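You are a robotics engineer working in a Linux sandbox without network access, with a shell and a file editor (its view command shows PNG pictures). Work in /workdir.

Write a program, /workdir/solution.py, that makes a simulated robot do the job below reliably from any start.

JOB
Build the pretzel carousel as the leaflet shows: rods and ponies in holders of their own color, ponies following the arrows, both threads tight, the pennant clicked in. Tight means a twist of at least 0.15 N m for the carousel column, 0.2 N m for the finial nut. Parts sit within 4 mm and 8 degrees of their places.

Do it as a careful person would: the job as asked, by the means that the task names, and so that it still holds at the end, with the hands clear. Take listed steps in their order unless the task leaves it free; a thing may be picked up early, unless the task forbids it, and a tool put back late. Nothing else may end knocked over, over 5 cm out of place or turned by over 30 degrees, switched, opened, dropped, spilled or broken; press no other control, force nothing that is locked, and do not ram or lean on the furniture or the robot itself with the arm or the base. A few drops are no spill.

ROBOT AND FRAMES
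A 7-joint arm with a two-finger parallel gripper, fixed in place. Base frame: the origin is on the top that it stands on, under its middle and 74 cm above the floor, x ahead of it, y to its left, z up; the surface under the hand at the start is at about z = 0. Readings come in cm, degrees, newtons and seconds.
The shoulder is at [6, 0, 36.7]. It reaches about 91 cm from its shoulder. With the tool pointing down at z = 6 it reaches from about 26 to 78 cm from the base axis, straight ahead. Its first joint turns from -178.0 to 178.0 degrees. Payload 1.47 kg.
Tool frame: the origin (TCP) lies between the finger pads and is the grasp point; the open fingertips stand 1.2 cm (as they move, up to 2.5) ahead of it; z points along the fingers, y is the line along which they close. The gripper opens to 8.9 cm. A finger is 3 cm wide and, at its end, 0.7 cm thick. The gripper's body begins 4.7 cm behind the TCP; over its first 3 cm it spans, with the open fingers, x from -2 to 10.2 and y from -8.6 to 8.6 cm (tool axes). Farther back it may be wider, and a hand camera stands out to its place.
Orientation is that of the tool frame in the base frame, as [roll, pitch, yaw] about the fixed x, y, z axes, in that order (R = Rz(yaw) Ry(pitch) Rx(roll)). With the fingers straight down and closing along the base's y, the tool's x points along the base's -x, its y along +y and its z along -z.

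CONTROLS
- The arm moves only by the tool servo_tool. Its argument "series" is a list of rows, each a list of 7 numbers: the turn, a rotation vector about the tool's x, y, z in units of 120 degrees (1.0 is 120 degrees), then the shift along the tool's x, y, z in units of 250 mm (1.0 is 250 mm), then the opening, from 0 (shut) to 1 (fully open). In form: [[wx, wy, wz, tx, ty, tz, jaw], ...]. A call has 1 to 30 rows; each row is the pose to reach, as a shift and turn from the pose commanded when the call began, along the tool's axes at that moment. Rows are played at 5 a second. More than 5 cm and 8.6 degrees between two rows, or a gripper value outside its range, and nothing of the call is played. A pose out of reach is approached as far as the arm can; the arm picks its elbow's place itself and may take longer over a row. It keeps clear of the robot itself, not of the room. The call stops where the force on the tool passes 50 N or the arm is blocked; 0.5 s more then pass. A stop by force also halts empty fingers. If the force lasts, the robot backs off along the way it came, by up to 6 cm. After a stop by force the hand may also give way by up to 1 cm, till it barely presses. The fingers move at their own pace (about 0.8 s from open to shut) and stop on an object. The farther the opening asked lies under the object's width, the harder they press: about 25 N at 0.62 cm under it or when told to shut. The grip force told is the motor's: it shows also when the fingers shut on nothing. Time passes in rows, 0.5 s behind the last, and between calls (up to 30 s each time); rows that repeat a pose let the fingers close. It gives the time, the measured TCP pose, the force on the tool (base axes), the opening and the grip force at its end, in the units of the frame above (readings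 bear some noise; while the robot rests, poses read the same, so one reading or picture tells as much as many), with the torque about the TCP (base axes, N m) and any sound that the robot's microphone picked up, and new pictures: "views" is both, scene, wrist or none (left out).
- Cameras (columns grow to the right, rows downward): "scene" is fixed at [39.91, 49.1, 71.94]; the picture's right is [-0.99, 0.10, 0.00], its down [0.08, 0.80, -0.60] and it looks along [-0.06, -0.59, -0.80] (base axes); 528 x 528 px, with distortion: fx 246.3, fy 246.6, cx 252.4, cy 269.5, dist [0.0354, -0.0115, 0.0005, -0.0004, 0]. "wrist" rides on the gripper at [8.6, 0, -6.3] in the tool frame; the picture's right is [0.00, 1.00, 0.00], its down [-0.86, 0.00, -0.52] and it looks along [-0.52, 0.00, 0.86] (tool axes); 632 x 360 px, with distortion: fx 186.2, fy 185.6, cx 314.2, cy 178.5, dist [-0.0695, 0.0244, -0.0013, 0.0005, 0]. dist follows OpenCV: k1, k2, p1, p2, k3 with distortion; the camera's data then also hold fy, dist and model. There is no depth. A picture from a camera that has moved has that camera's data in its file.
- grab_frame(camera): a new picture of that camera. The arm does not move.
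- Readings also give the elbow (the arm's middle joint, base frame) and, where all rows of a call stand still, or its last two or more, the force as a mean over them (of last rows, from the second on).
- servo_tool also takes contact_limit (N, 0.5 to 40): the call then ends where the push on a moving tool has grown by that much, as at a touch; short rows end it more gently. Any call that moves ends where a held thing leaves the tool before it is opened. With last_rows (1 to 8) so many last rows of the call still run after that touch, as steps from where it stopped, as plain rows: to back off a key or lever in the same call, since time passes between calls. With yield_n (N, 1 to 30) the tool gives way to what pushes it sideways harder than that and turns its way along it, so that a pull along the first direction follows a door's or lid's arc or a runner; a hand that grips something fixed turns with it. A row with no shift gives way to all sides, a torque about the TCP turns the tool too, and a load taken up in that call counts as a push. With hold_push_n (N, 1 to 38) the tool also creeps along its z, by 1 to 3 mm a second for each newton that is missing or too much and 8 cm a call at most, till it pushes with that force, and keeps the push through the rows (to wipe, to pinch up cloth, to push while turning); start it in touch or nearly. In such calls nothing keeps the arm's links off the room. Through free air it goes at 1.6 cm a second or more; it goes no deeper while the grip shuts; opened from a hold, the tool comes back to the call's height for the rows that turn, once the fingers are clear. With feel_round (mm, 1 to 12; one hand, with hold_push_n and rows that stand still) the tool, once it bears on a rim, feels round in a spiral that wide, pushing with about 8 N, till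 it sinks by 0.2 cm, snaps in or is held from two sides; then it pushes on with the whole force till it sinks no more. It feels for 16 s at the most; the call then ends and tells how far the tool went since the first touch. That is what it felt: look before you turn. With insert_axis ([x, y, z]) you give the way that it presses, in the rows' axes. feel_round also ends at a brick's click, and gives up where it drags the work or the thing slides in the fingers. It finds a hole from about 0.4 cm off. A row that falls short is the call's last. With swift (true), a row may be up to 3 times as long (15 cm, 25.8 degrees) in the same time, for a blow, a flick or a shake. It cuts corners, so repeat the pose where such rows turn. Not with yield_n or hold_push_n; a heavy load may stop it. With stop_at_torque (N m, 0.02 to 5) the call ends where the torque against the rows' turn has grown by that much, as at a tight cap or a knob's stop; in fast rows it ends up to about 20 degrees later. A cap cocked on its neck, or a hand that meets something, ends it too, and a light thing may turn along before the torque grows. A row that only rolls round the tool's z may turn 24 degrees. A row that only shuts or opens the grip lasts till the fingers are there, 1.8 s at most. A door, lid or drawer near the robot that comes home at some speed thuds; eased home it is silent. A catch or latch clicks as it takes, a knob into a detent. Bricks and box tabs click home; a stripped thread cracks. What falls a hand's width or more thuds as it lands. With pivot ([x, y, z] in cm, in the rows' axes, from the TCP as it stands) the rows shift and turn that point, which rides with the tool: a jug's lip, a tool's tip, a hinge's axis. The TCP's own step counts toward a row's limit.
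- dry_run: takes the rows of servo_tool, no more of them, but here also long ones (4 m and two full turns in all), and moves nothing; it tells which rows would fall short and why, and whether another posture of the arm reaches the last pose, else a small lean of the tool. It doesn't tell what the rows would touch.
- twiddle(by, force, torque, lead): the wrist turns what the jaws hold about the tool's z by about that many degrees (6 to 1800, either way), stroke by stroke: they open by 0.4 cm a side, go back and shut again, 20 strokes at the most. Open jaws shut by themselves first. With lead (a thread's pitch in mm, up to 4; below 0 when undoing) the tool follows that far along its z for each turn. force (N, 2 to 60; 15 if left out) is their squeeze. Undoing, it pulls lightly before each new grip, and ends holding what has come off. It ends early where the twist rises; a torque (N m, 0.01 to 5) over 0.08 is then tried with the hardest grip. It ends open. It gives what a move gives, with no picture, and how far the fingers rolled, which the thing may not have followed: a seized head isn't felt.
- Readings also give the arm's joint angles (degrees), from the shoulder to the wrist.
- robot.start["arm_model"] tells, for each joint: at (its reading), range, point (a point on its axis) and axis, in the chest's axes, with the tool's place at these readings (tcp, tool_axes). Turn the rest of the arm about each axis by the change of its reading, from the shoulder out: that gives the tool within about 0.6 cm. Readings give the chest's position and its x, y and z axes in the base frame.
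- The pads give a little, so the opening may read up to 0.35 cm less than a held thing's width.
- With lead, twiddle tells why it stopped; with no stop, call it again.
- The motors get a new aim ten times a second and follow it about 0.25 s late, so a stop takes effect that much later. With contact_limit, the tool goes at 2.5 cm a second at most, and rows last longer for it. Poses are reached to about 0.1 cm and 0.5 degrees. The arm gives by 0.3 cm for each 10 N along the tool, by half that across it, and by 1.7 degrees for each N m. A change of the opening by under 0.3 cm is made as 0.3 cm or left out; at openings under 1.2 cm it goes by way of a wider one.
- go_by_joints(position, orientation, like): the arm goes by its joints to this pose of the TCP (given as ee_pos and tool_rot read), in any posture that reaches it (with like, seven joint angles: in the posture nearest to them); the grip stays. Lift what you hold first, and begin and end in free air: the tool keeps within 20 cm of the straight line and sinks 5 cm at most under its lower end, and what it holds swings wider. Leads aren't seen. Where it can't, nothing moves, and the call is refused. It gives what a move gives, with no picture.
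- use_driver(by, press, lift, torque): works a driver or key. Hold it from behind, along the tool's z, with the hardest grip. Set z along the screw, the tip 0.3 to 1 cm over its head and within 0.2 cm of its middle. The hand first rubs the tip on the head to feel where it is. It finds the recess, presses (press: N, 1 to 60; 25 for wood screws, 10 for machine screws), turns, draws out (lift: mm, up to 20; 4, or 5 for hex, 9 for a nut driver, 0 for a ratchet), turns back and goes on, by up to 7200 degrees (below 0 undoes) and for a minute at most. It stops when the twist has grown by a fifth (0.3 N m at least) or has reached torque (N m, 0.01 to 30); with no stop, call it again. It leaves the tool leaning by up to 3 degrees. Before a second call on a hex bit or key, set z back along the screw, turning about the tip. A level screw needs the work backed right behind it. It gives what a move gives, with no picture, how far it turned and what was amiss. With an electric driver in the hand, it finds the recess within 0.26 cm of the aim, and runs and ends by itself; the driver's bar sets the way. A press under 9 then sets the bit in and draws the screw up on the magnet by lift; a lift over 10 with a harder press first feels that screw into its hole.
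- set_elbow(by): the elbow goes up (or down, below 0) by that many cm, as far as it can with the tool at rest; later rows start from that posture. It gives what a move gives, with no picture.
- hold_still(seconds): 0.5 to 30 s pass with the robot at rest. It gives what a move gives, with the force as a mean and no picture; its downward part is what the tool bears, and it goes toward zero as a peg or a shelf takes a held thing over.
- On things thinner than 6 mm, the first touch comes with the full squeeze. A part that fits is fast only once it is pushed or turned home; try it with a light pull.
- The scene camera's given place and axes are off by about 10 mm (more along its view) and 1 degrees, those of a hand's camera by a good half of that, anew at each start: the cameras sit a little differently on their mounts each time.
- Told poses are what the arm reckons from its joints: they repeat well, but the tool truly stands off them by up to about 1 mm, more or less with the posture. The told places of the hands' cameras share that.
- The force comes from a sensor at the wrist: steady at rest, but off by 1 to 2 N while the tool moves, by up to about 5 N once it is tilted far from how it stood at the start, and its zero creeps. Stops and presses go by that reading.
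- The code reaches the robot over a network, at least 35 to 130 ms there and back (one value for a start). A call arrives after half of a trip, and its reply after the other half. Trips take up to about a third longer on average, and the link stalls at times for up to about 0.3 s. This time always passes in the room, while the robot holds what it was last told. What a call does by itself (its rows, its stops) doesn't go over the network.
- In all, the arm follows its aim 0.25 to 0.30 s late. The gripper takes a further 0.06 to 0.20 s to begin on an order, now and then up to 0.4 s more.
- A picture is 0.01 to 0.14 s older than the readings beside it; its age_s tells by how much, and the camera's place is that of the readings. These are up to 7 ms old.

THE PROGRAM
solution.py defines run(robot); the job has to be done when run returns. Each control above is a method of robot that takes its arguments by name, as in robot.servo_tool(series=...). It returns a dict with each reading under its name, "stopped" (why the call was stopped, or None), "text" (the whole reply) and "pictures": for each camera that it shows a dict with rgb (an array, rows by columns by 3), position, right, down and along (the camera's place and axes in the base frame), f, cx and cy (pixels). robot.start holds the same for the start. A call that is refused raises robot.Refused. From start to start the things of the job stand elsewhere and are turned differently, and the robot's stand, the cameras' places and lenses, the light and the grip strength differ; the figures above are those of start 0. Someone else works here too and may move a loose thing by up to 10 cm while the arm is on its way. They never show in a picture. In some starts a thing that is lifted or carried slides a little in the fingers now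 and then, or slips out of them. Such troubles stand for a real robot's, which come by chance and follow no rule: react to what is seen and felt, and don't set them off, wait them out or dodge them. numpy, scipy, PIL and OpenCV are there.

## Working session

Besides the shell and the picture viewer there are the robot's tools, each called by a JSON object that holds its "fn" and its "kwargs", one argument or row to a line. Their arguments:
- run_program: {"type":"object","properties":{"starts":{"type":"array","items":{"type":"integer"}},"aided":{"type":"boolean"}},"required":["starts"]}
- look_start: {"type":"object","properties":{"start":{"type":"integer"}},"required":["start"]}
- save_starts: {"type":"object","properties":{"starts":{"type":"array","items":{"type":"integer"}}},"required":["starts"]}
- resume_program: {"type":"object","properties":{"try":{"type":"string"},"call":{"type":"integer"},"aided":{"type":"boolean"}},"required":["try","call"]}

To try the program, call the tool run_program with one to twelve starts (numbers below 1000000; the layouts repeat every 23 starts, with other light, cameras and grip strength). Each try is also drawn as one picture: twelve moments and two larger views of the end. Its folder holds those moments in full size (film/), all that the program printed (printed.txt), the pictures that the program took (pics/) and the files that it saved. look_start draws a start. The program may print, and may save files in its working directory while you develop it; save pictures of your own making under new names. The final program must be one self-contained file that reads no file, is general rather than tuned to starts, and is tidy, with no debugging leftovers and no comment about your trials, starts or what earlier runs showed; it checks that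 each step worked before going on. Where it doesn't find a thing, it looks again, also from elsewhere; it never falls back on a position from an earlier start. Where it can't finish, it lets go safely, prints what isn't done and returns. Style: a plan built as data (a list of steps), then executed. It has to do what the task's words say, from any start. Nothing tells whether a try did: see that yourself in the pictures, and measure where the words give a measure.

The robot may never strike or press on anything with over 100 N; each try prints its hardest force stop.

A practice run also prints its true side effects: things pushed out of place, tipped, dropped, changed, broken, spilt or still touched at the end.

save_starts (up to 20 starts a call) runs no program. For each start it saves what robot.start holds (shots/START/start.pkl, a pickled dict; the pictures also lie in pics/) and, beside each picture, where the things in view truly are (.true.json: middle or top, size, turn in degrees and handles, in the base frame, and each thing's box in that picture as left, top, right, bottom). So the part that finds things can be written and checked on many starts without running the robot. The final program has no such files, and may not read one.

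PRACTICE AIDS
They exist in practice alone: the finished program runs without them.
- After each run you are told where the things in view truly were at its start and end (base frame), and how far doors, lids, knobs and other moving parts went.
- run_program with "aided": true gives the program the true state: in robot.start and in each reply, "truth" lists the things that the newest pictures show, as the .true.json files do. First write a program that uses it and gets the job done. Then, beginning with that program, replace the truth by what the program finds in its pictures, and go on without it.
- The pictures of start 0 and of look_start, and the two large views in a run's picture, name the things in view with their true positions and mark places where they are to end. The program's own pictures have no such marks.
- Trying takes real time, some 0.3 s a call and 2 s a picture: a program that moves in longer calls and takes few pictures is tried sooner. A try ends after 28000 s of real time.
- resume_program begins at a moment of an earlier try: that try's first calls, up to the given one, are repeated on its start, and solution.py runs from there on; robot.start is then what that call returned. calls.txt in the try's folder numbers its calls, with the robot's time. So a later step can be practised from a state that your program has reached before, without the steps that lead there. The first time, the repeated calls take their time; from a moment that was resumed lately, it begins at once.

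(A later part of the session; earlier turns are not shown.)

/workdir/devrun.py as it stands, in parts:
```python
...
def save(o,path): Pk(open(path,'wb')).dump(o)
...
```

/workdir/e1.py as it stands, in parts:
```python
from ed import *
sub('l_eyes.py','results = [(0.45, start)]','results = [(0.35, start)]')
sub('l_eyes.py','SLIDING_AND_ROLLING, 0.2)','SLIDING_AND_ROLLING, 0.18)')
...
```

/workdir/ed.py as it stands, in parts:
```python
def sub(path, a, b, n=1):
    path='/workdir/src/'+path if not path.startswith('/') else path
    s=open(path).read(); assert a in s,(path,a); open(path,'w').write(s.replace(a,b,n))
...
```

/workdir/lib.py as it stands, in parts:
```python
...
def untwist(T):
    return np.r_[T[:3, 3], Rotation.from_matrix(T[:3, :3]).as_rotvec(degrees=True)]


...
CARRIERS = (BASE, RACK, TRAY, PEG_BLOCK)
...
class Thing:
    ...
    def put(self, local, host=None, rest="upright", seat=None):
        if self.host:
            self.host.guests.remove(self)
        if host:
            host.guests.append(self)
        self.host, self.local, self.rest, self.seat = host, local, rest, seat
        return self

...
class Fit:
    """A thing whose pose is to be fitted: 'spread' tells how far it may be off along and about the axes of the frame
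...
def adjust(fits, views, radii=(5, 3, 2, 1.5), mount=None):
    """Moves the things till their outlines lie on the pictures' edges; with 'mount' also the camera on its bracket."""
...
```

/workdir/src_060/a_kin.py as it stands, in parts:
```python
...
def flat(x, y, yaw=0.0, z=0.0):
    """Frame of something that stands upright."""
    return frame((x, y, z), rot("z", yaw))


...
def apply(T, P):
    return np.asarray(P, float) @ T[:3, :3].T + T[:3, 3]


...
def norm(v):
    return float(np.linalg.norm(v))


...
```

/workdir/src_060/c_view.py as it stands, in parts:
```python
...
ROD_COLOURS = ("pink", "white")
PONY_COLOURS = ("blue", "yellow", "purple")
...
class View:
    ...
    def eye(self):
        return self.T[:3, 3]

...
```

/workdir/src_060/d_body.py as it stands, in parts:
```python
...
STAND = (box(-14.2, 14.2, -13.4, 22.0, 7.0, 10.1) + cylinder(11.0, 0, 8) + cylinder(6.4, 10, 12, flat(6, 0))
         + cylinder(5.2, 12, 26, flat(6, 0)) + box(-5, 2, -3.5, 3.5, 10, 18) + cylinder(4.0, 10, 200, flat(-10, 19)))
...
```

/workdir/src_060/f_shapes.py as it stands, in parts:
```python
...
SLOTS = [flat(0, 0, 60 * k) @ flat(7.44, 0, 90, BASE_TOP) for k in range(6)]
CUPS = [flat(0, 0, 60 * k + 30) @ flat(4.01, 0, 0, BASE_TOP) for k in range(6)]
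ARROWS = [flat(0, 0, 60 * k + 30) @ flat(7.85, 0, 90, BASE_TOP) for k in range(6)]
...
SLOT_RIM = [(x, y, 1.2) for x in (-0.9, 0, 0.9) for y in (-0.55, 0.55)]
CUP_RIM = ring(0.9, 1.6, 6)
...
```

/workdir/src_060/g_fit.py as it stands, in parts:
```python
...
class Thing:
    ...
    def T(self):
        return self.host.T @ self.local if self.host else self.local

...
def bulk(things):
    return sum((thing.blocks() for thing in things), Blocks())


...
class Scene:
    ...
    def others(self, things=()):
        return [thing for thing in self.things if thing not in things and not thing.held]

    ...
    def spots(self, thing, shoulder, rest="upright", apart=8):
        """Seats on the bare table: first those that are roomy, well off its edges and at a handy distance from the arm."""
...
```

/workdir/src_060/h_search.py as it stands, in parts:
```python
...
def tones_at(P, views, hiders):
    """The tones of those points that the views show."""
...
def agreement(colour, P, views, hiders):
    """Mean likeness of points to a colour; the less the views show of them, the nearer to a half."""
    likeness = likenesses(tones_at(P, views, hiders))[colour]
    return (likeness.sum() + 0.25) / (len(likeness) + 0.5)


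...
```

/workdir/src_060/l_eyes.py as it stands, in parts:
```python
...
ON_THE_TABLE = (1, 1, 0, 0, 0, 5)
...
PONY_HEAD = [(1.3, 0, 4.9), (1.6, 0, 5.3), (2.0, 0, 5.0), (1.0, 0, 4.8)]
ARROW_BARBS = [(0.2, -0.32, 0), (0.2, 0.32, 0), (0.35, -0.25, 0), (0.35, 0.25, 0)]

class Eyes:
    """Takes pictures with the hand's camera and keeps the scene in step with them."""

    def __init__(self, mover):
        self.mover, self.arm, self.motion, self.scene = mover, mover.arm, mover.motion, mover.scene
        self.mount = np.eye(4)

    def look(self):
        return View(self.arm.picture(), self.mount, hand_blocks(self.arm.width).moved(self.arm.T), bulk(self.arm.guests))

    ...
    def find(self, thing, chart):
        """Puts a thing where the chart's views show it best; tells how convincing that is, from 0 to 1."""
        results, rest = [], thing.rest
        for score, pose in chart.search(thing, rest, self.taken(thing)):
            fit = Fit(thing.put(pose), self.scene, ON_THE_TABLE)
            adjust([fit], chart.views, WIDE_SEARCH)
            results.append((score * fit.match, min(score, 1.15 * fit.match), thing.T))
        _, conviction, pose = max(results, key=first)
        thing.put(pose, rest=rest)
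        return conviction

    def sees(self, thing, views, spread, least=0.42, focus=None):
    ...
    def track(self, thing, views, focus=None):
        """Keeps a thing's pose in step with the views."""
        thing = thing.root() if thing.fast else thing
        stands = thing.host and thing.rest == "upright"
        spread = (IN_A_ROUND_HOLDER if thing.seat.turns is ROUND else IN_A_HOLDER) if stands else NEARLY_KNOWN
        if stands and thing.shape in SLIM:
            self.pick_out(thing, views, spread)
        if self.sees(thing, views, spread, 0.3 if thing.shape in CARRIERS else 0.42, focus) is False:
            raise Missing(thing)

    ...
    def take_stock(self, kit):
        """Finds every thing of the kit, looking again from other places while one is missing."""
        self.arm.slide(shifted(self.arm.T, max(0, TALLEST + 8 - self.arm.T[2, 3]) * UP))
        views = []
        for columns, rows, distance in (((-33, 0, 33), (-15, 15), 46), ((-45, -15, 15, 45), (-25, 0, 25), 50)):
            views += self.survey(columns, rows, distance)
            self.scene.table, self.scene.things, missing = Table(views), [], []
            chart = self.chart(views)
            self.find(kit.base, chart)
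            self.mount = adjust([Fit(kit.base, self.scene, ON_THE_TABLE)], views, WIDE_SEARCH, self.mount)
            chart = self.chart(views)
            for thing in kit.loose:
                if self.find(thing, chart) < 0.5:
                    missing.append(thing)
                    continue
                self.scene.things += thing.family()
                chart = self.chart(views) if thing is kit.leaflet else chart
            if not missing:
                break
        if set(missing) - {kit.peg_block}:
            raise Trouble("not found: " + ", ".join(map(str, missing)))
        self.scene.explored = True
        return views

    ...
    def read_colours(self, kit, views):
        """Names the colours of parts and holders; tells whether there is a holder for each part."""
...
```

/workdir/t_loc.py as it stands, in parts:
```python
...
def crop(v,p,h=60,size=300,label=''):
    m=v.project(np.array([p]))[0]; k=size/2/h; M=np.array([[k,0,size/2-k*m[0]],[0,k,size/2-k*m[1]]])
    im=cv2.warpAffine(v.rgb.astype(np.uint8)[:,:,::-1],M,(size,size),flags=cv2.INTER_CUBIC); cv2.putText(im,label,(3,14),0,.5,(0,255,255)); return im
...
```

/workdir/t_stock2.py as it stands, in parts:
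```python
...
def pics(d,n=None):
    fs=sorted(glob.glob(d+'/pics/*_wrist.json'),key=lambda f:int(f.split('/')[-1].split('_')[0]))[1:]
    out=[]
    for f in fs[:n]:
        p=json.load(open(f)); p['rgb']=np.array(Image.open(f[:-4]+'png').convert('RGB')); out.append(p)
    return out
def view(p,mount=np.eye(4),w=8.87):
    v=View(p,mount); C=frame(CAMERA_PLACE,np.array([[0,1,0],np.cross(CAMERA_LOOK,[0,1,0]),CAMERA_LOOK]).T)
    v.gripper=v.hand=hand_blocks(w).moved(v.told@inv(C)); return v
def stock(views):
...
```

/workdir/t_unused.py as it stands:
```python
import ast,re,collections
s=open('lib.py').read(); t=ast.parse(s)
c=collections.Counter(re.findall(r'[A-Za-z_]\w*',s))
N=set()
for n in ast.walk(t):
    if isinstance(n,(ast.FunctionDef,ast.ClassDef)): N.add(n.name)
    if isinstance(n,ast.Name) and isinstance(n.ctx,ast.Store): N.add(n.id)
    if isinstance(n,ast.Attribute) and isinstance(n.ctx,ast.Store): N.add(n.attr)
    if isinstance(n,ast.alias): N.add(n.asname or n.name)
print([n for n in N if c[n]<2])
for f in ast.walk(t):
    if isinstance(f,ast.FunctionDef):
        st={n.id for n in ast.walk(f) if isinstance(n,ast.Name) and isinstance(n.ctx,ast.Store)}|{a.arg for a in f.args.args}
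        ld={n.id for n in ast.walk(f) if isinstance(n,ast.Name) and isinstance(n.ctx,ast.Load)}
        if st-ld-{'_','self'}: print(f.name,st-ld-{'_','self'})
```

```bash
cd /workdir && python3 - <<'EOF'
from ed import sub
sub('l_eyes.py','''        """Puts a thing where the chart's views show it best; tells how convincing that is, from 0 to 1."""''',
'''        """Puts a thing where the chart's views show it best; tells whether its colours and its outline bear that out."""''')
sub('l_eyes.py','''            results.append((score * fit.match, min(score, 1.15 * fit.match), thing.T))
        _, conviction, pose = max(results, key=first)
        thing.put(pose, rest=rest)
        return conviction
''','''            results.append((score * fit.match, score > 0.5 and fit.match > least_match(thing), thing.T))
        _, there, pose = max(results, key=first)
        thing.put(pose, rest=rest)
        return there
''')
sub('l_eyes.py','''0.3 if thing.shape in CARRIERS else 0.42, focus)''','''least_match(thing), focus)''')
sub('l_eyes.py','''                if self.find(thing, chart) < 0.5:''','''                if not self.find(thing, chart):''')
sub('l_eyes.py','''class Eyes:
''','''def least_match(thing):
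    """The share of a thing's outline that has to lie on edges; the holders have many faint ones."""
    return 0.3 if thing.shape in CARRIERS else 0.42


class Eyes:
''')
EOF
sh mk.sh; grep -n "\.find(" lib.py; cat > t_tray2.py <<'EOF'
# conviction of the holders in the close views of the study
from t_stock2 import *
for d in sys.argv[1:]:
    ps=pics(d,13); views=[view(p) for p in ps[:6]]; kit,e,out=stock(views); close=[view(p,e.mount) for p in ps[6:]]
    e.mount=adjust([Fit(t,e.scene,ON_THE_TABLE) for t in (kit.base,kit.guide,kit.canopy)],views+close,(4,2.5,1.5,1.5),e.mount)
    print(d[-4:],'tray %.2f'%e.conviction(kit.tray,close[4:],ON_THE_TABLE),'rack %.2f'%e.conviction(kit.rack,close[4:],ON_THE_TABLE),'base %.2f'%e.conviction(kit.base,close[:3],ON_THE_TABLE),np.round(untwist(e.mount),2),flush=True)
EOF
(python3 t_tray2.py runs/060_start104[7-9] runs/060_start105[0-1] > st_a.txt 2>&1 & python3 t_tray2.py runs/060_start105[24678] > st_b.txt 2>&1; wait); cat st_a.txt st_b.txt; cat src/n_hands.py
```

```text
1711:            self.find(kit.base, chart)
1715:                if not self.find(thing, chart):
1047 tray 0.53 rack 0.56 base 0.80 [ 0.1  -0.71  0.86 -0.03  0.23  0.44]
1048 tray 0.74 rack 0.75 base 0.93 [-0.23  0.24  0.64 -0.16 -0.85 -0.06]
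1049 tray 0.56 rack 0.64 base 0.96 [ 0.54  0.02  0.3  -0.08  0.53  0.19]
1050 tray 0.78 rack 0.72 base 0.92 [ 0.51  0.38 -0.4   0.43 -0.15 -0.03]
1051 tray 0.66 rack 0.73 base 0.95 [ 0.03  0.79 -0.93 -0.7   0.43  0.43]
1052 tray 0.77 rack 0.80 base 0.94 [ 0.75 -0.02  0.51  0.07  0.02  0.35]
1054 tray 0.71 rack 0.77 base 0.95 [-0.41 -0.49 -0.68 -0.28 -0.32 -0.07]
1056 tray 0.83 rack 0.61 base 0.94 [-0.04  0.26  1.03 -0.35  0.45  0.05]
1057 tray 0.70 rack 0.76 base 0.96 [-0.03  0.12 -0.45 -0.42 -0.01  0.05]
1058 tray 0.71 rack 0.78 base 0.92 [ 0.03 -0.09  0.37  0.15  0.06  0.47]
# ---------------------------------------------------------------- taking and putting

TOUCH = 3.0
BUMP = 7.0
NUDGES = [(0, 0, 0), (0.13, 0, 0), (-0.13, 0, 0), (0, 0.13, 0), (0, -0.13, 0), (0.24, 0, 0), (-0.24, 0, 0)]


class Hands:
    """Takes things and puts them in their seats, by sight and by touch."""

    def __init__(self, eyes, planner):
        self.eyes, self.planner, self.mover, self.arm = eyes, planner, eyes.mover, eyes.arm
        self.grip, self.misses, self.last_aim, self.way_back = Grip(np.eye(4), 0, 0), 0, np.eye(4), []

    def checked(self, goal):
        """The goal, provided it is near enough to the one that was planned for."""
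        if norm((goal - self.last_aim)[:3, 3]) > 1.2 or turn_between(goal, self.last_aim) > 9:
            raise Trouble("things don't stand as planned")
        return goal

    def come_down(self, stance, aim):
        """Follows a stance's path down to its gate, toward the tool pose that aim() makes out; gives that pose."""
        tool, gate, clear = stance.path
        self.last_aim = tool
        if not self.mover.go(clear, stance.posture):
            raise NoWay("there is no free way")
        lift, out = (gate - tool)[:3, 3], (clear - gate)[:3, 3]
        self.way_back = [clear[:3, 3]]
        for offset in (lift + out * np.clip((3.5 - lift[2]) / norm(out), 0, 1), lift):
            goal = self.checked(aim())
            self.arm.slide(shifted(goal, offset), contact_limit=BUMP)
            if norm((self.arm.T - shifted(goal, offset))[:3, 3]) > 1.2:
                raise Trouble("something is in the way")
        self.way_back.insert(0, goal[:3, 3] + lift)
        return goal

    def withdraw(self):
        """Goes back the way the hand came; where the arm is in its own way, with the elbow set anew."""
        while self.way_back:
            goal = frame(self.way_back.pop(0), self.arm.asked[:3, :3])
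            for rise in (6, -12, None):
                if self.arm.slide(goal, 1.2) or self.arm.reading["stopped"] or not rise:
                    break
                with contextlib.suppress(Trouble):
                    self.arm.call("set_elbow", self.arm.asked, by=rise)

    def enclose(self, thing, grip, stance):
        """Brings the open fingers round a thing."""
        def aim():
            self.eyes.track(thing, [self.eyes.look()])
            return thing.T @ grip.pose

        self.arm.set_jaws(grip.opening)
        goal = self.come_down(stance, aim)
        if not self.arm.slide(goal, 0.4, contact_limit=TOUCH + 1) and norm((self.arm.T - goal)[:3, 3]) > 0.25 + grip.brush:
            raise Trouble(f"the fingers don't get round the {thing}", thing)
        self.grip = grip

    def holds(self):
        return abs(self.arm.width - self.grip.width) < 0.45 and self.arm.reading["gripper_force"] > 3

    def shut(self, thing):
        self.arm.set_jaws(self.grip.width - thing.shape.squeeze)
        if not self.holds():
            raise Missing(thing)

    def take(self, thing, grip, stance):
        self.enclose(thing, grip, stance)
        unloaded = self.arm.force[2]
        self.shut(thing)
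        gripped = self.arm.T
        if thing.host and thing.host.shape is TRAY:
            self.arm.slide(frame(self.way_back[0], self.arm.asked[:3, :3]), 1.2)
            if unloaded - self.arm.force[2] > 1.15:
                self.arm.slide(gripped, 0.4, contact_limit=BUMP)
                raise Trouble(f"the {thing} is stuck in the {thing.host}", thing)
        off = untwist(inv(gripped) @ thing.T @ grip.pose) * (1, 0, 1, 0, 1, 0)
        thing.put(twist(off) @ inv(grip.pose) @ flat(0, 0, grip.swivel), self.arm, thing.rest)
        self.misses = 0
        self.withdraw()
        self.check_hold(thing)

    def check_hold(self, thing):
        if not self.holds():
            raise Missing(thing)

    def height_over(self, goal):
        return (self.arm.T - goal)[2, 3]

    def touch_down(self, thing, goal, depth):
        """Goes down till the held thing bears; tells whether that is near the goal."""
        for push, pace in ((TOUCH, 0.1 if thing.shape is PONY else 0.25), (TOUCH + 1, 0.1)):
            if self.arm.slide(shifted(goal, -UP), pace, contact_limit=push):
                raise Trouble(f"nothing bears the {thing}")
            self.check_hold(thing)
            if self.height_over(goal) < depth / 2:
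                return True
        return False

    def poke_round(self, thing, aim, seat):
        """Lifts the held thing off the rim and tries places close by; tells whether it went in."""
        for nudge in NUDGES:
            self.arm.slide(shifted(self.arm.asked, 0.5 * UP))
            target = shifted(self.checked(aim()), seat_pose(seat)[:3, :3] @ nudge)
            self.arm.slide(shifted(target, max(self.height_over(target), seat.depth + 0.3) * UP), contact_limit=BUMP)
            if self.touch_down(thing, target, seat.depth):
                return True
        return False

    def feel_round(self, thing, aim, seat):
        """Rubs the held thing round on the rim; tells whether it went in, though it may have slid in the fingers.
        Where the pennant drops off the outside of its narrow rim, its foot stood farther to that side than it seemed."""
        goal, start = aim(), self.arm.T
        for _ in range(3):
            self.arm.play([np.zeros(6)] * 3, hold_push_n=5, feel_round=4, insert_axis=(-self.arm.T[2, :3]).tolist())
            self.check_hold(thing)
            went = (self.arm.T - start)[:3, 3]
            if thing.shape is PENNANT and -went[2] > seat.depth + 0.25 and norm(went[:2]) > 0.25:
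                thing.local = inv(self.arm.T) @ shifted(thing.T, polar(0.4, heading(went)))
                return False
            if self.height_over(goal) < (1.8 if thing.shape in SLIM and self.arm.reading["stopped"] else seat.depth / 2):
                return True
        return False

    def lower(self, thing, seat, stance):
        """Lets the held thing down till it bears in the seat; gives its turn there."""
        turn = min(seat.turns, key=lambda turn: turn_between(seat_pose(seat, turn) @ inv(thing.local), stance.path[0]))

        def goal():
            return seat_pose(seat, turn) @ inv(thing.local)

        def aim():
            self.check_hold(thing)
            views = [self.eyes.look()]
            self.eyes.track_in_hand(thing, views)
            if seat.host and seat.host.shape in CARRIERS:
                self.eyes.track(seat.host, views, seat_pose(seat)[:3, 3])
            return shifted(goal(), self.eyes.hole_offset(seat, views))

        if seat.host and thing.shape in (GUIDE, CANOPY):
            self.eyes.track(seat.host, self.eyes.views_of(seat.host.T[:3, 3], 38, lean=0))
        self.come_down(stance, aim)
        if not self.touch_down(thing, goal(), seat.depth) and self.height_over(aim()) > (seat.depth / 2 if seat.host else 2.5):
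            search = self.poke_round if thing.shape is PONY else self.feel_round
            if not (seat.host and search(thing, aim, seat)):
                raise Trouble(f"the {thing} doesn't go in", seat.host)
        return turn

    def let_go(self, thing, seat, turn):
        thing.settle(seat, turn)
        self.arm.set_jaws(self.grip.opening)
        self.withdraw()

    def lay_down(self, thing):
        """Lays the held thing on the bare table, however it is held."""
        if not self.mover.go_to_any(self.planner.lay_downs(thing, self.mover.riders(), self.arm.joints), ESCAPES):
            raise NoWay(f"there is no place for the {thing}")
        self.last_aim, self.way_back = self.arm.T, [self.arm.T[:3, 3] + 2 * UP]
        self.release_below()

    def release_below(self):
        """Goes straight down till the hand or its load bears, lets go there and withdraws."""
        self.arm.slide(shifted(self.arm.T, -self.arm.T[2, 3] * UP), 0.4, contact_limit=TOUCH)
        self.arm.slide(shifted(self.arm.T, (0.15 if self.holds() else 1.5) * UP))
        self.arm.set_jaws(self.grip.opening)
        for thing in self.arm.guests[:]:
            thing.lay(thing.T)
        self.withdraw()

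    def plan_put_down(self, thing, seat):
        return self.planner.put_down(thing, self.grip._replace(pose=inv(thing.local)), seat, self.arm.joints, self.misses)

    def bring(self, thing, seat):
        """Takes a thing to its seat, by way of other places where it needs a new grip. Ends with it still held."""
        self.set_aside(keep=thing)
        for _ in range(6):
            if thing.held:
                move = self.plan_put_down(thing, seat)
            else:
                move = self.planner.next_move(thing, seat, self.arm.joints) or self.planner.snatch(thing, self.arm.joints)
                if not move:
                    break
                self.take(thing, move.grip, move.stances[0])
            if move and move.seat is seat:
                return self.lower(thing, seat, move.stances[-1])
            self.put_away(thing, move)
        raise NoWay(f"no grip serves for the {thing}", None if thing.host else thing)

    def put_away(self, thing, move):
        """Puts the held thing into the move's seat, or on the table where there is none; there it is looked at anew."""
        if move and move.seat:
            self.let_go(thing, move.seat, self.lower(thing, move.seat, move.stances[-1]))
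        else:
            self.lay_down(thing)
        if not thing.host:
            self.eyes.locate(thing, [])

    def set_aside(self, keep=None):
        """Frees the hand of what it holds."""
        for thing in [thing for thing in self.arm.guests if thing is not keep]:
            self.put_away(thing, self.plan_put_down(thing, None))

    def back_out(self):
        """Breaks off what the hand was at; gives the thing that has left it, if one has."""
        dropped = None if self.holds() else next(iter(self.arm.guests), None)
        if self.arm.asked_width < self.grip.width and (dropped or not self.arm.guests):
            self.arm.set_jaws(self.grip.opening)
        if not dropped:
            self.planner.failed.append(self.last_aim)
            self.misses += 1
        self.withdraw()
        return dropped

    def press(self, force, most, done=lambda: False):
        """Pushes straight down, bit by bit, till done, or till the force or the longest way is reached."""
        start, zero = self.arm.T, self.arm.force[2]
        step = np.r_[-0.1 * start[2, :3], np.zeros(3)]
        for _ in range(25):
            if done() or self.arm.force[2] - zero > force or (start - self.arm.T)[2, 3] > most:
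                break
            self.arm.play([step, step])

    def wrench(self, thing, enough):
        """Turns the enclosed thing clockwise about its axis till the twist is enough; gives the twist that was felt."""
        def twist_now():
            lever = (self.arm.T - thing.T)[:3, 3] / 100
            return self.arm.reading["torque"][2] + np.cross(lever, self.arm.force)[2]

        def twist_at_rest():
            self.arm.play([np.zeros(6)])
            return twist_now()

        zero, felt = np.mean([twist_at_rest() for _ in range(4)]), [0.0, 0.0]
        self.shut(thing)
        start = shifted(self.arm.T, -0.1 * UP)
        for pose in self.planner.sweep(thing, start, self.arm.joints, self.grip.opening):
            self.arm.slide(pose, turn=1.6)
            felt.append(twist_now() - zero)
            if sorted(felt)[-2] > enough:
                break
        self.arm.set_jaws(self.grip.opening)
        self.arm.slide(shifted(start, 0.1 * UP))
        return sorted(felt)[-2]
```

```bash
cd /workdir && cat > t_study.py <<'EOF'
# margins of the colour and direction readings
from t_stock2 import *
for d in sys.argv[1:]:
    ps=pics(d,26)
    n=6 if norm(np.array(ps[6]['position'])[2])<32 else next((k for k in range(6,len(ps)) if ps[k]['position'][2]<32),None)
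    if n is None: continue
    views=[view(p) for p in ps[:n]]; kit,e,out=stock(views); close=[view(p,e.mount) for p in ps[n:n+7]]
    fs=[Fit(t,e.scene,ON_THE_TABLE) for t in (kit.base,kit.guide,kit.canopy)]
    e.mount=adjust(fs,views+close,(4,2.5,1.5,1.5),e.mount)
    adjust([Fit(t,e.scene,ON_THE_TABLE) for t in e.scene.things if not t.host],views+close)
    V=views+close
    def m(t,P,cs):
        h=STAND+bulk(e.scene.others([t])); a=sorted(agreement(c,apply(t.T,P),V,h) for c in cs); return a[-1]-a[-2]
    a=min(m(t,t.shape.spots[0][1],ROD_COLOURS) for t in kit.rods); b=min(m(t,t.shape.spots[0][1],PONY_COLOURS) for t in kit.ponies)
    c=min(m(kit.base,apply(T,CUP_RIM),ROD_COLOURS) for T in CUPS); s=min(m(kit.base,apply(T,SLOT_RIM),PONY_COLOURS) for T in SLOTS)
    ok=e.read_colours(kit,V); ht=flat(0,0,180)
    L=[tones_at(np.concatenate([apply(kit.base.T@T@turn,ARROW_BARBS) for T in ARROWS]),close,STAND)[:,2] for turn in (np.eye(4),ht)]
    pm=[]
    for p in kit.ponies:
        h=STAND+bulk(e.scene.others([p])); x,y=(agreement(p.colour,apply(T,PONY_HEAD),close,h) for T in (p.T,p.T@ht)); pm.append(abs(x-y))
    print(d[-4:],n,ok,'base %.2f rods %.2f ponies %.2f cups %.2f slots %.2f | arrows %.2f heads %.2f'%(fs[0].match,a,b,c,s,np.mean(L[0])-np.mean(L[1]),min(pm)),flush=True)
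EOF
(python3 t_study.py runs/052_* > st_a.txt 2>&1 & python3 t_study.py runs/060_* > st_b.txt 2>&1; wait); cat st_a.txt st_b.txt
```

```text
1035 6 True base 0.90 rods 0.66 ponies 0.77 cups 0.93 slots 0.60 | arrows 0.28 heads 0.80
1036 6 True base 0.88 rods 0.87 ponies 0.78 cups 0.96 slots 0.66 | arrows 0.22 heads 0.53
1037 6 True base 0.89 rods 0.77 ponies 0.81 cups 0.95 slots 0.50 | arrows 0.28 heads 0.74
1038 6 True base 0.91 rods 0.88 ponies 0.59 cups 0.92 slots 0.28 | arrows 0.28 heads 0.42
1039 6 True base 0.94 rods 0.83 ponies 0.72 cups 0.96 slots 0.54 | arrows 0.32 heads 0.54
1040 6 True base 0.84 rods 0.79 ponies 0.75 cups 0.96 slots 0.50 | arrows 0.29 heads 0.61
1041 6 True base 0.90 rods 0.77 ponies 0.78 cups 0.97 slots 0.35 | arrows 0.25 heads 0.75
1042 6 True base 0.84 rods 0.76 ponies 0.51 cups 0.92 slots 0.57 | arrows 0.20 heads 0.43
1043 6 True base 0.89 rods 0.67 ponies 0.78 cups 0.93 slots 0.52 | arrows 0.26 heads 0.85
1044 6 True base 0.89 rods 0.85 ponies 0.74 cups 0.96 slots 0.56 | arrows 0.27 heads 0.61
1045 6 True base 0.87 rods 0.71 ponies 0.75 cups 0.90 slots 0.59 | arrows 0.24 heads 0.73
1046 6 True base 0.92 rods 0.81 ponies 0.76 cups 0.95 slots 0.51 | arrows 0.30 heads 0.70
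1047 14 True base 0.77 rods 0.77 ponies 0.70 cups 0.92 slots 0.44 | arrows 0.20 heads 0.63
1048 6 True base 0.88 rods 0.82 ponies 0.83 cups 0.95 slots 0.48 | arrows 0.26 heads 0.46
1049 6 True base 0.91 rods 0.88 ponies 0.63 cups 0.95 slots 0.46 | arrows 0.41 heads 0.62
1050 6 True base 0.86 rods 0.75 ponies 0.68 cups 0.87 slots 0.41 | arrows 0.26 heads 0.63
1051 6 True base 0.89 rods 0.79 ponies 0.77 cups 0.94 slots 0.45 | arrows 0.34 heads 0.74
1052 6 True base 0.90 rods 0.76 ponies 0.66 cups 0.96 slots 0.31 | arrows 0.34 heads 0.77
1054 6 True base 0.87 rods 0.62 ponies 0.73 cups 0.94 slots 0.57 | arrows 0.23 heads 0.87
1055 6 True base 0.82 rods 0.66 ponies 0.76 cups 0.88 slots 0.62 | arrows 0.21 heads 0.83
1056 6 True base 0.93 rods 0.84 ponies 0.65 cups 0.96 slots 0.45 | arrows 0.29 heads 0.72
1057 6 True base 0.90 rods 0.87 ponies 0.74 cups 0.92 slots 0.41 | arrows 0.28 heads 0.74
1058 6 True base 0.89 rods 0.62 ponies 0.86 cups 0.97 slots 0.54 | arrows 0.29 heads 0.73
```

```bash
cd /workdir && cat > t_last.py <<'EOF'
# the last six wrist pictures (pony flanks) of tries -> v/a.png
import sys,glob
from PIL import Image,ImageDraw
ds=sys.argv[1:]; W,H,Z=104,104,2.5
M=Image.new('RGB',(int(6*W*Z),int(len(ds)*H*Z)))
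for r,d in enumerate(ds):
    fs=sorted(glob.glob(d+'/pics/*_wrist.png'),key=lambda f:int(f.split('/')[-1].split('_')[0]))[-6:]
    for c,f in enumerate(fs):
        im=Image.open(f).convert('RGB').crop((316-W//2,180-H//2,316+W//2,180+H//2)).resize((int(W*Z),int(H*Z)),Image.LANCZOS)
        ImageDraw.Draw(im).text((3,3),d[-4:],fill=(255,0,0)); M.paste(im,(int(c*W*Z),int(r*H*Z)))
M.save('v/a.png')
EOF
python3 t_last.py runs/060_start104[7-9] runs/060_start105[0-2]
```

```text
(no output)
```

View /workdir/v/a.png

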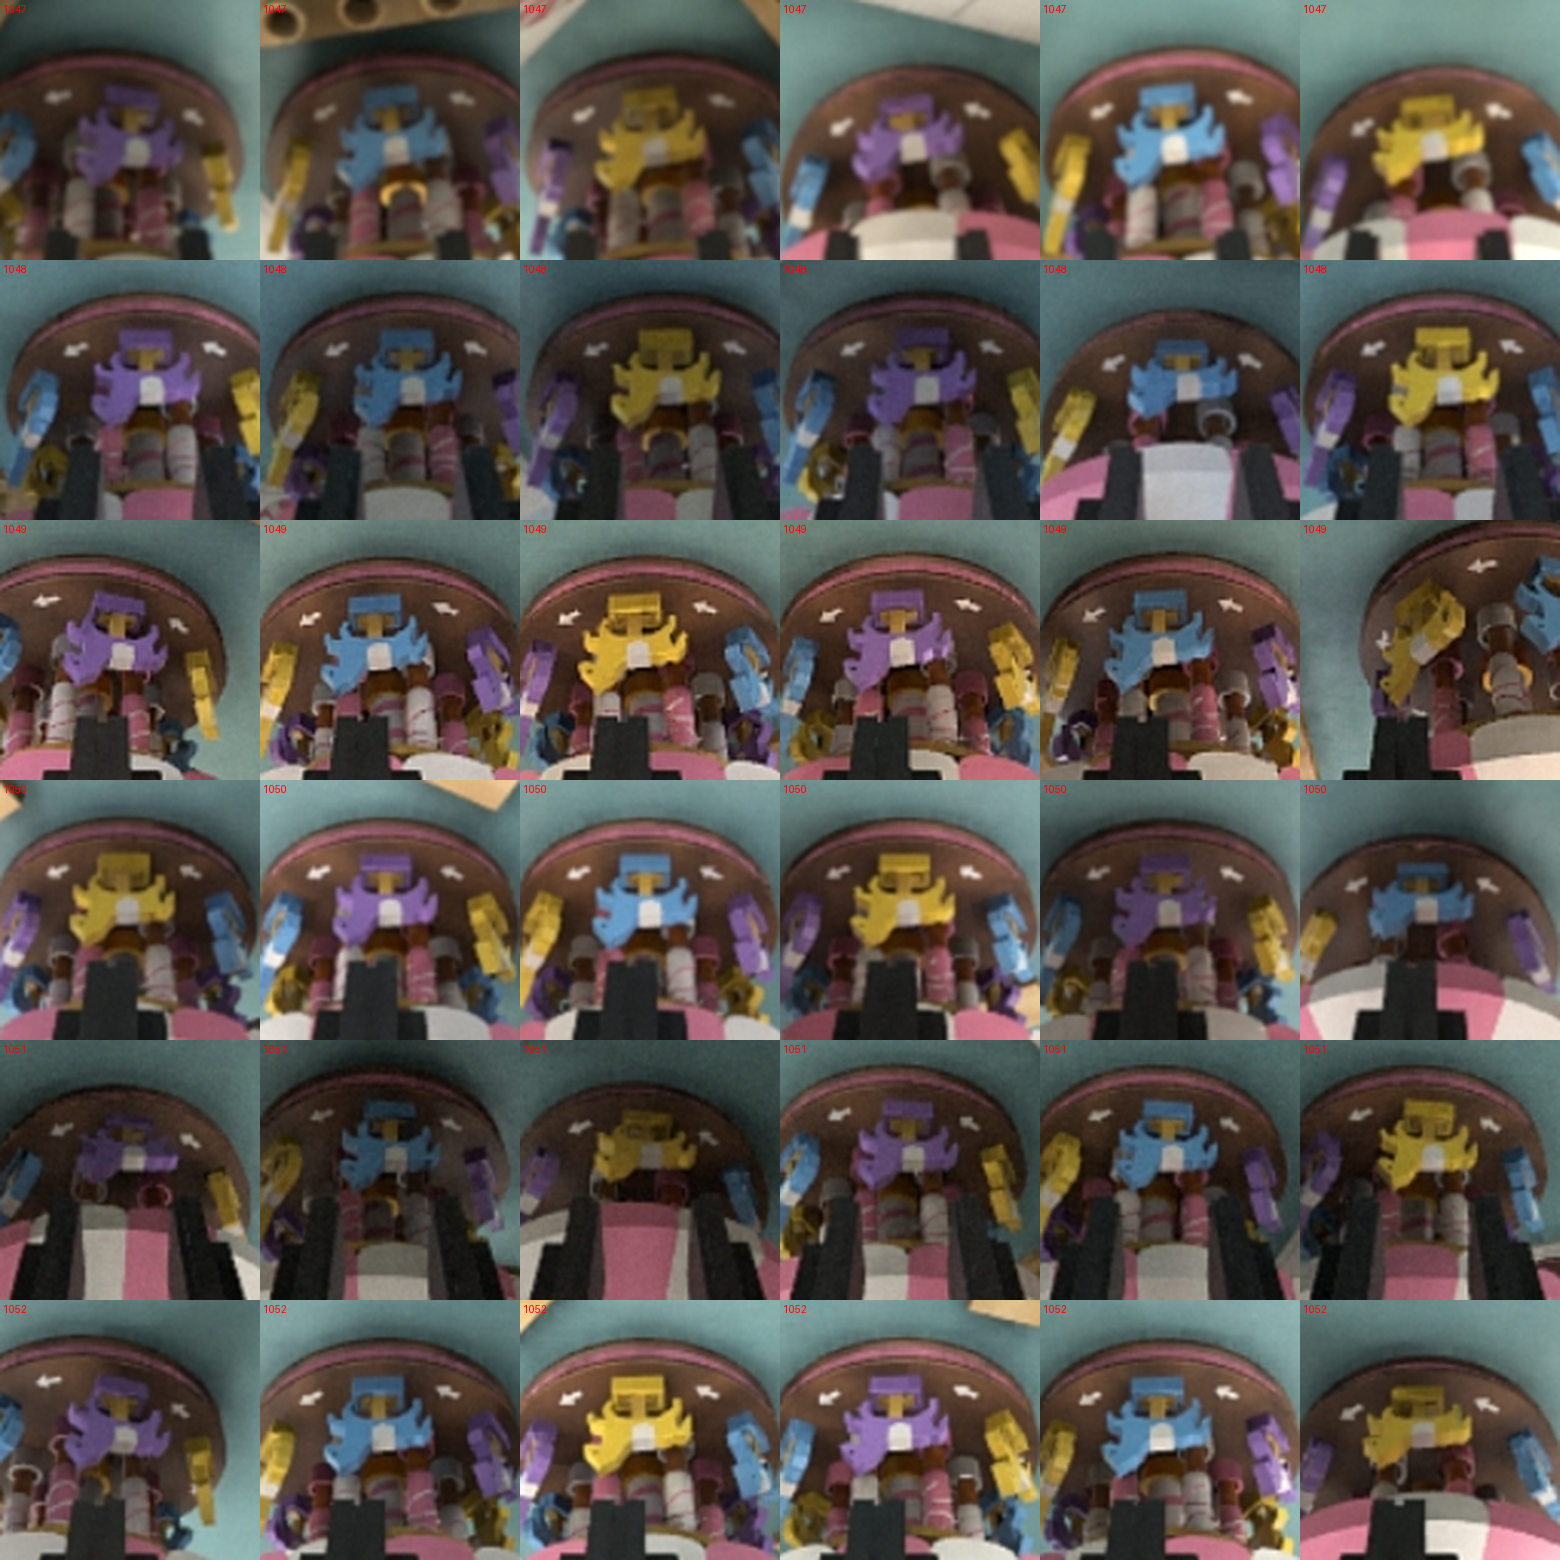

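```bash
cd /workdir && sed -i 's/W,H,Z=104,104,2.5/W,H,Z=104,104,1.8/; s/,Image.LANCZOS)/,Image.LANCZOS).rotate(180)/' t_last.py && python3 t_last.py runs/060_start105[4-8]; cp lib.py solution.py; awk 'length>130' lib.py; python3 t_unused.py; cp -r src src_061
```

```text
['__add__']
```

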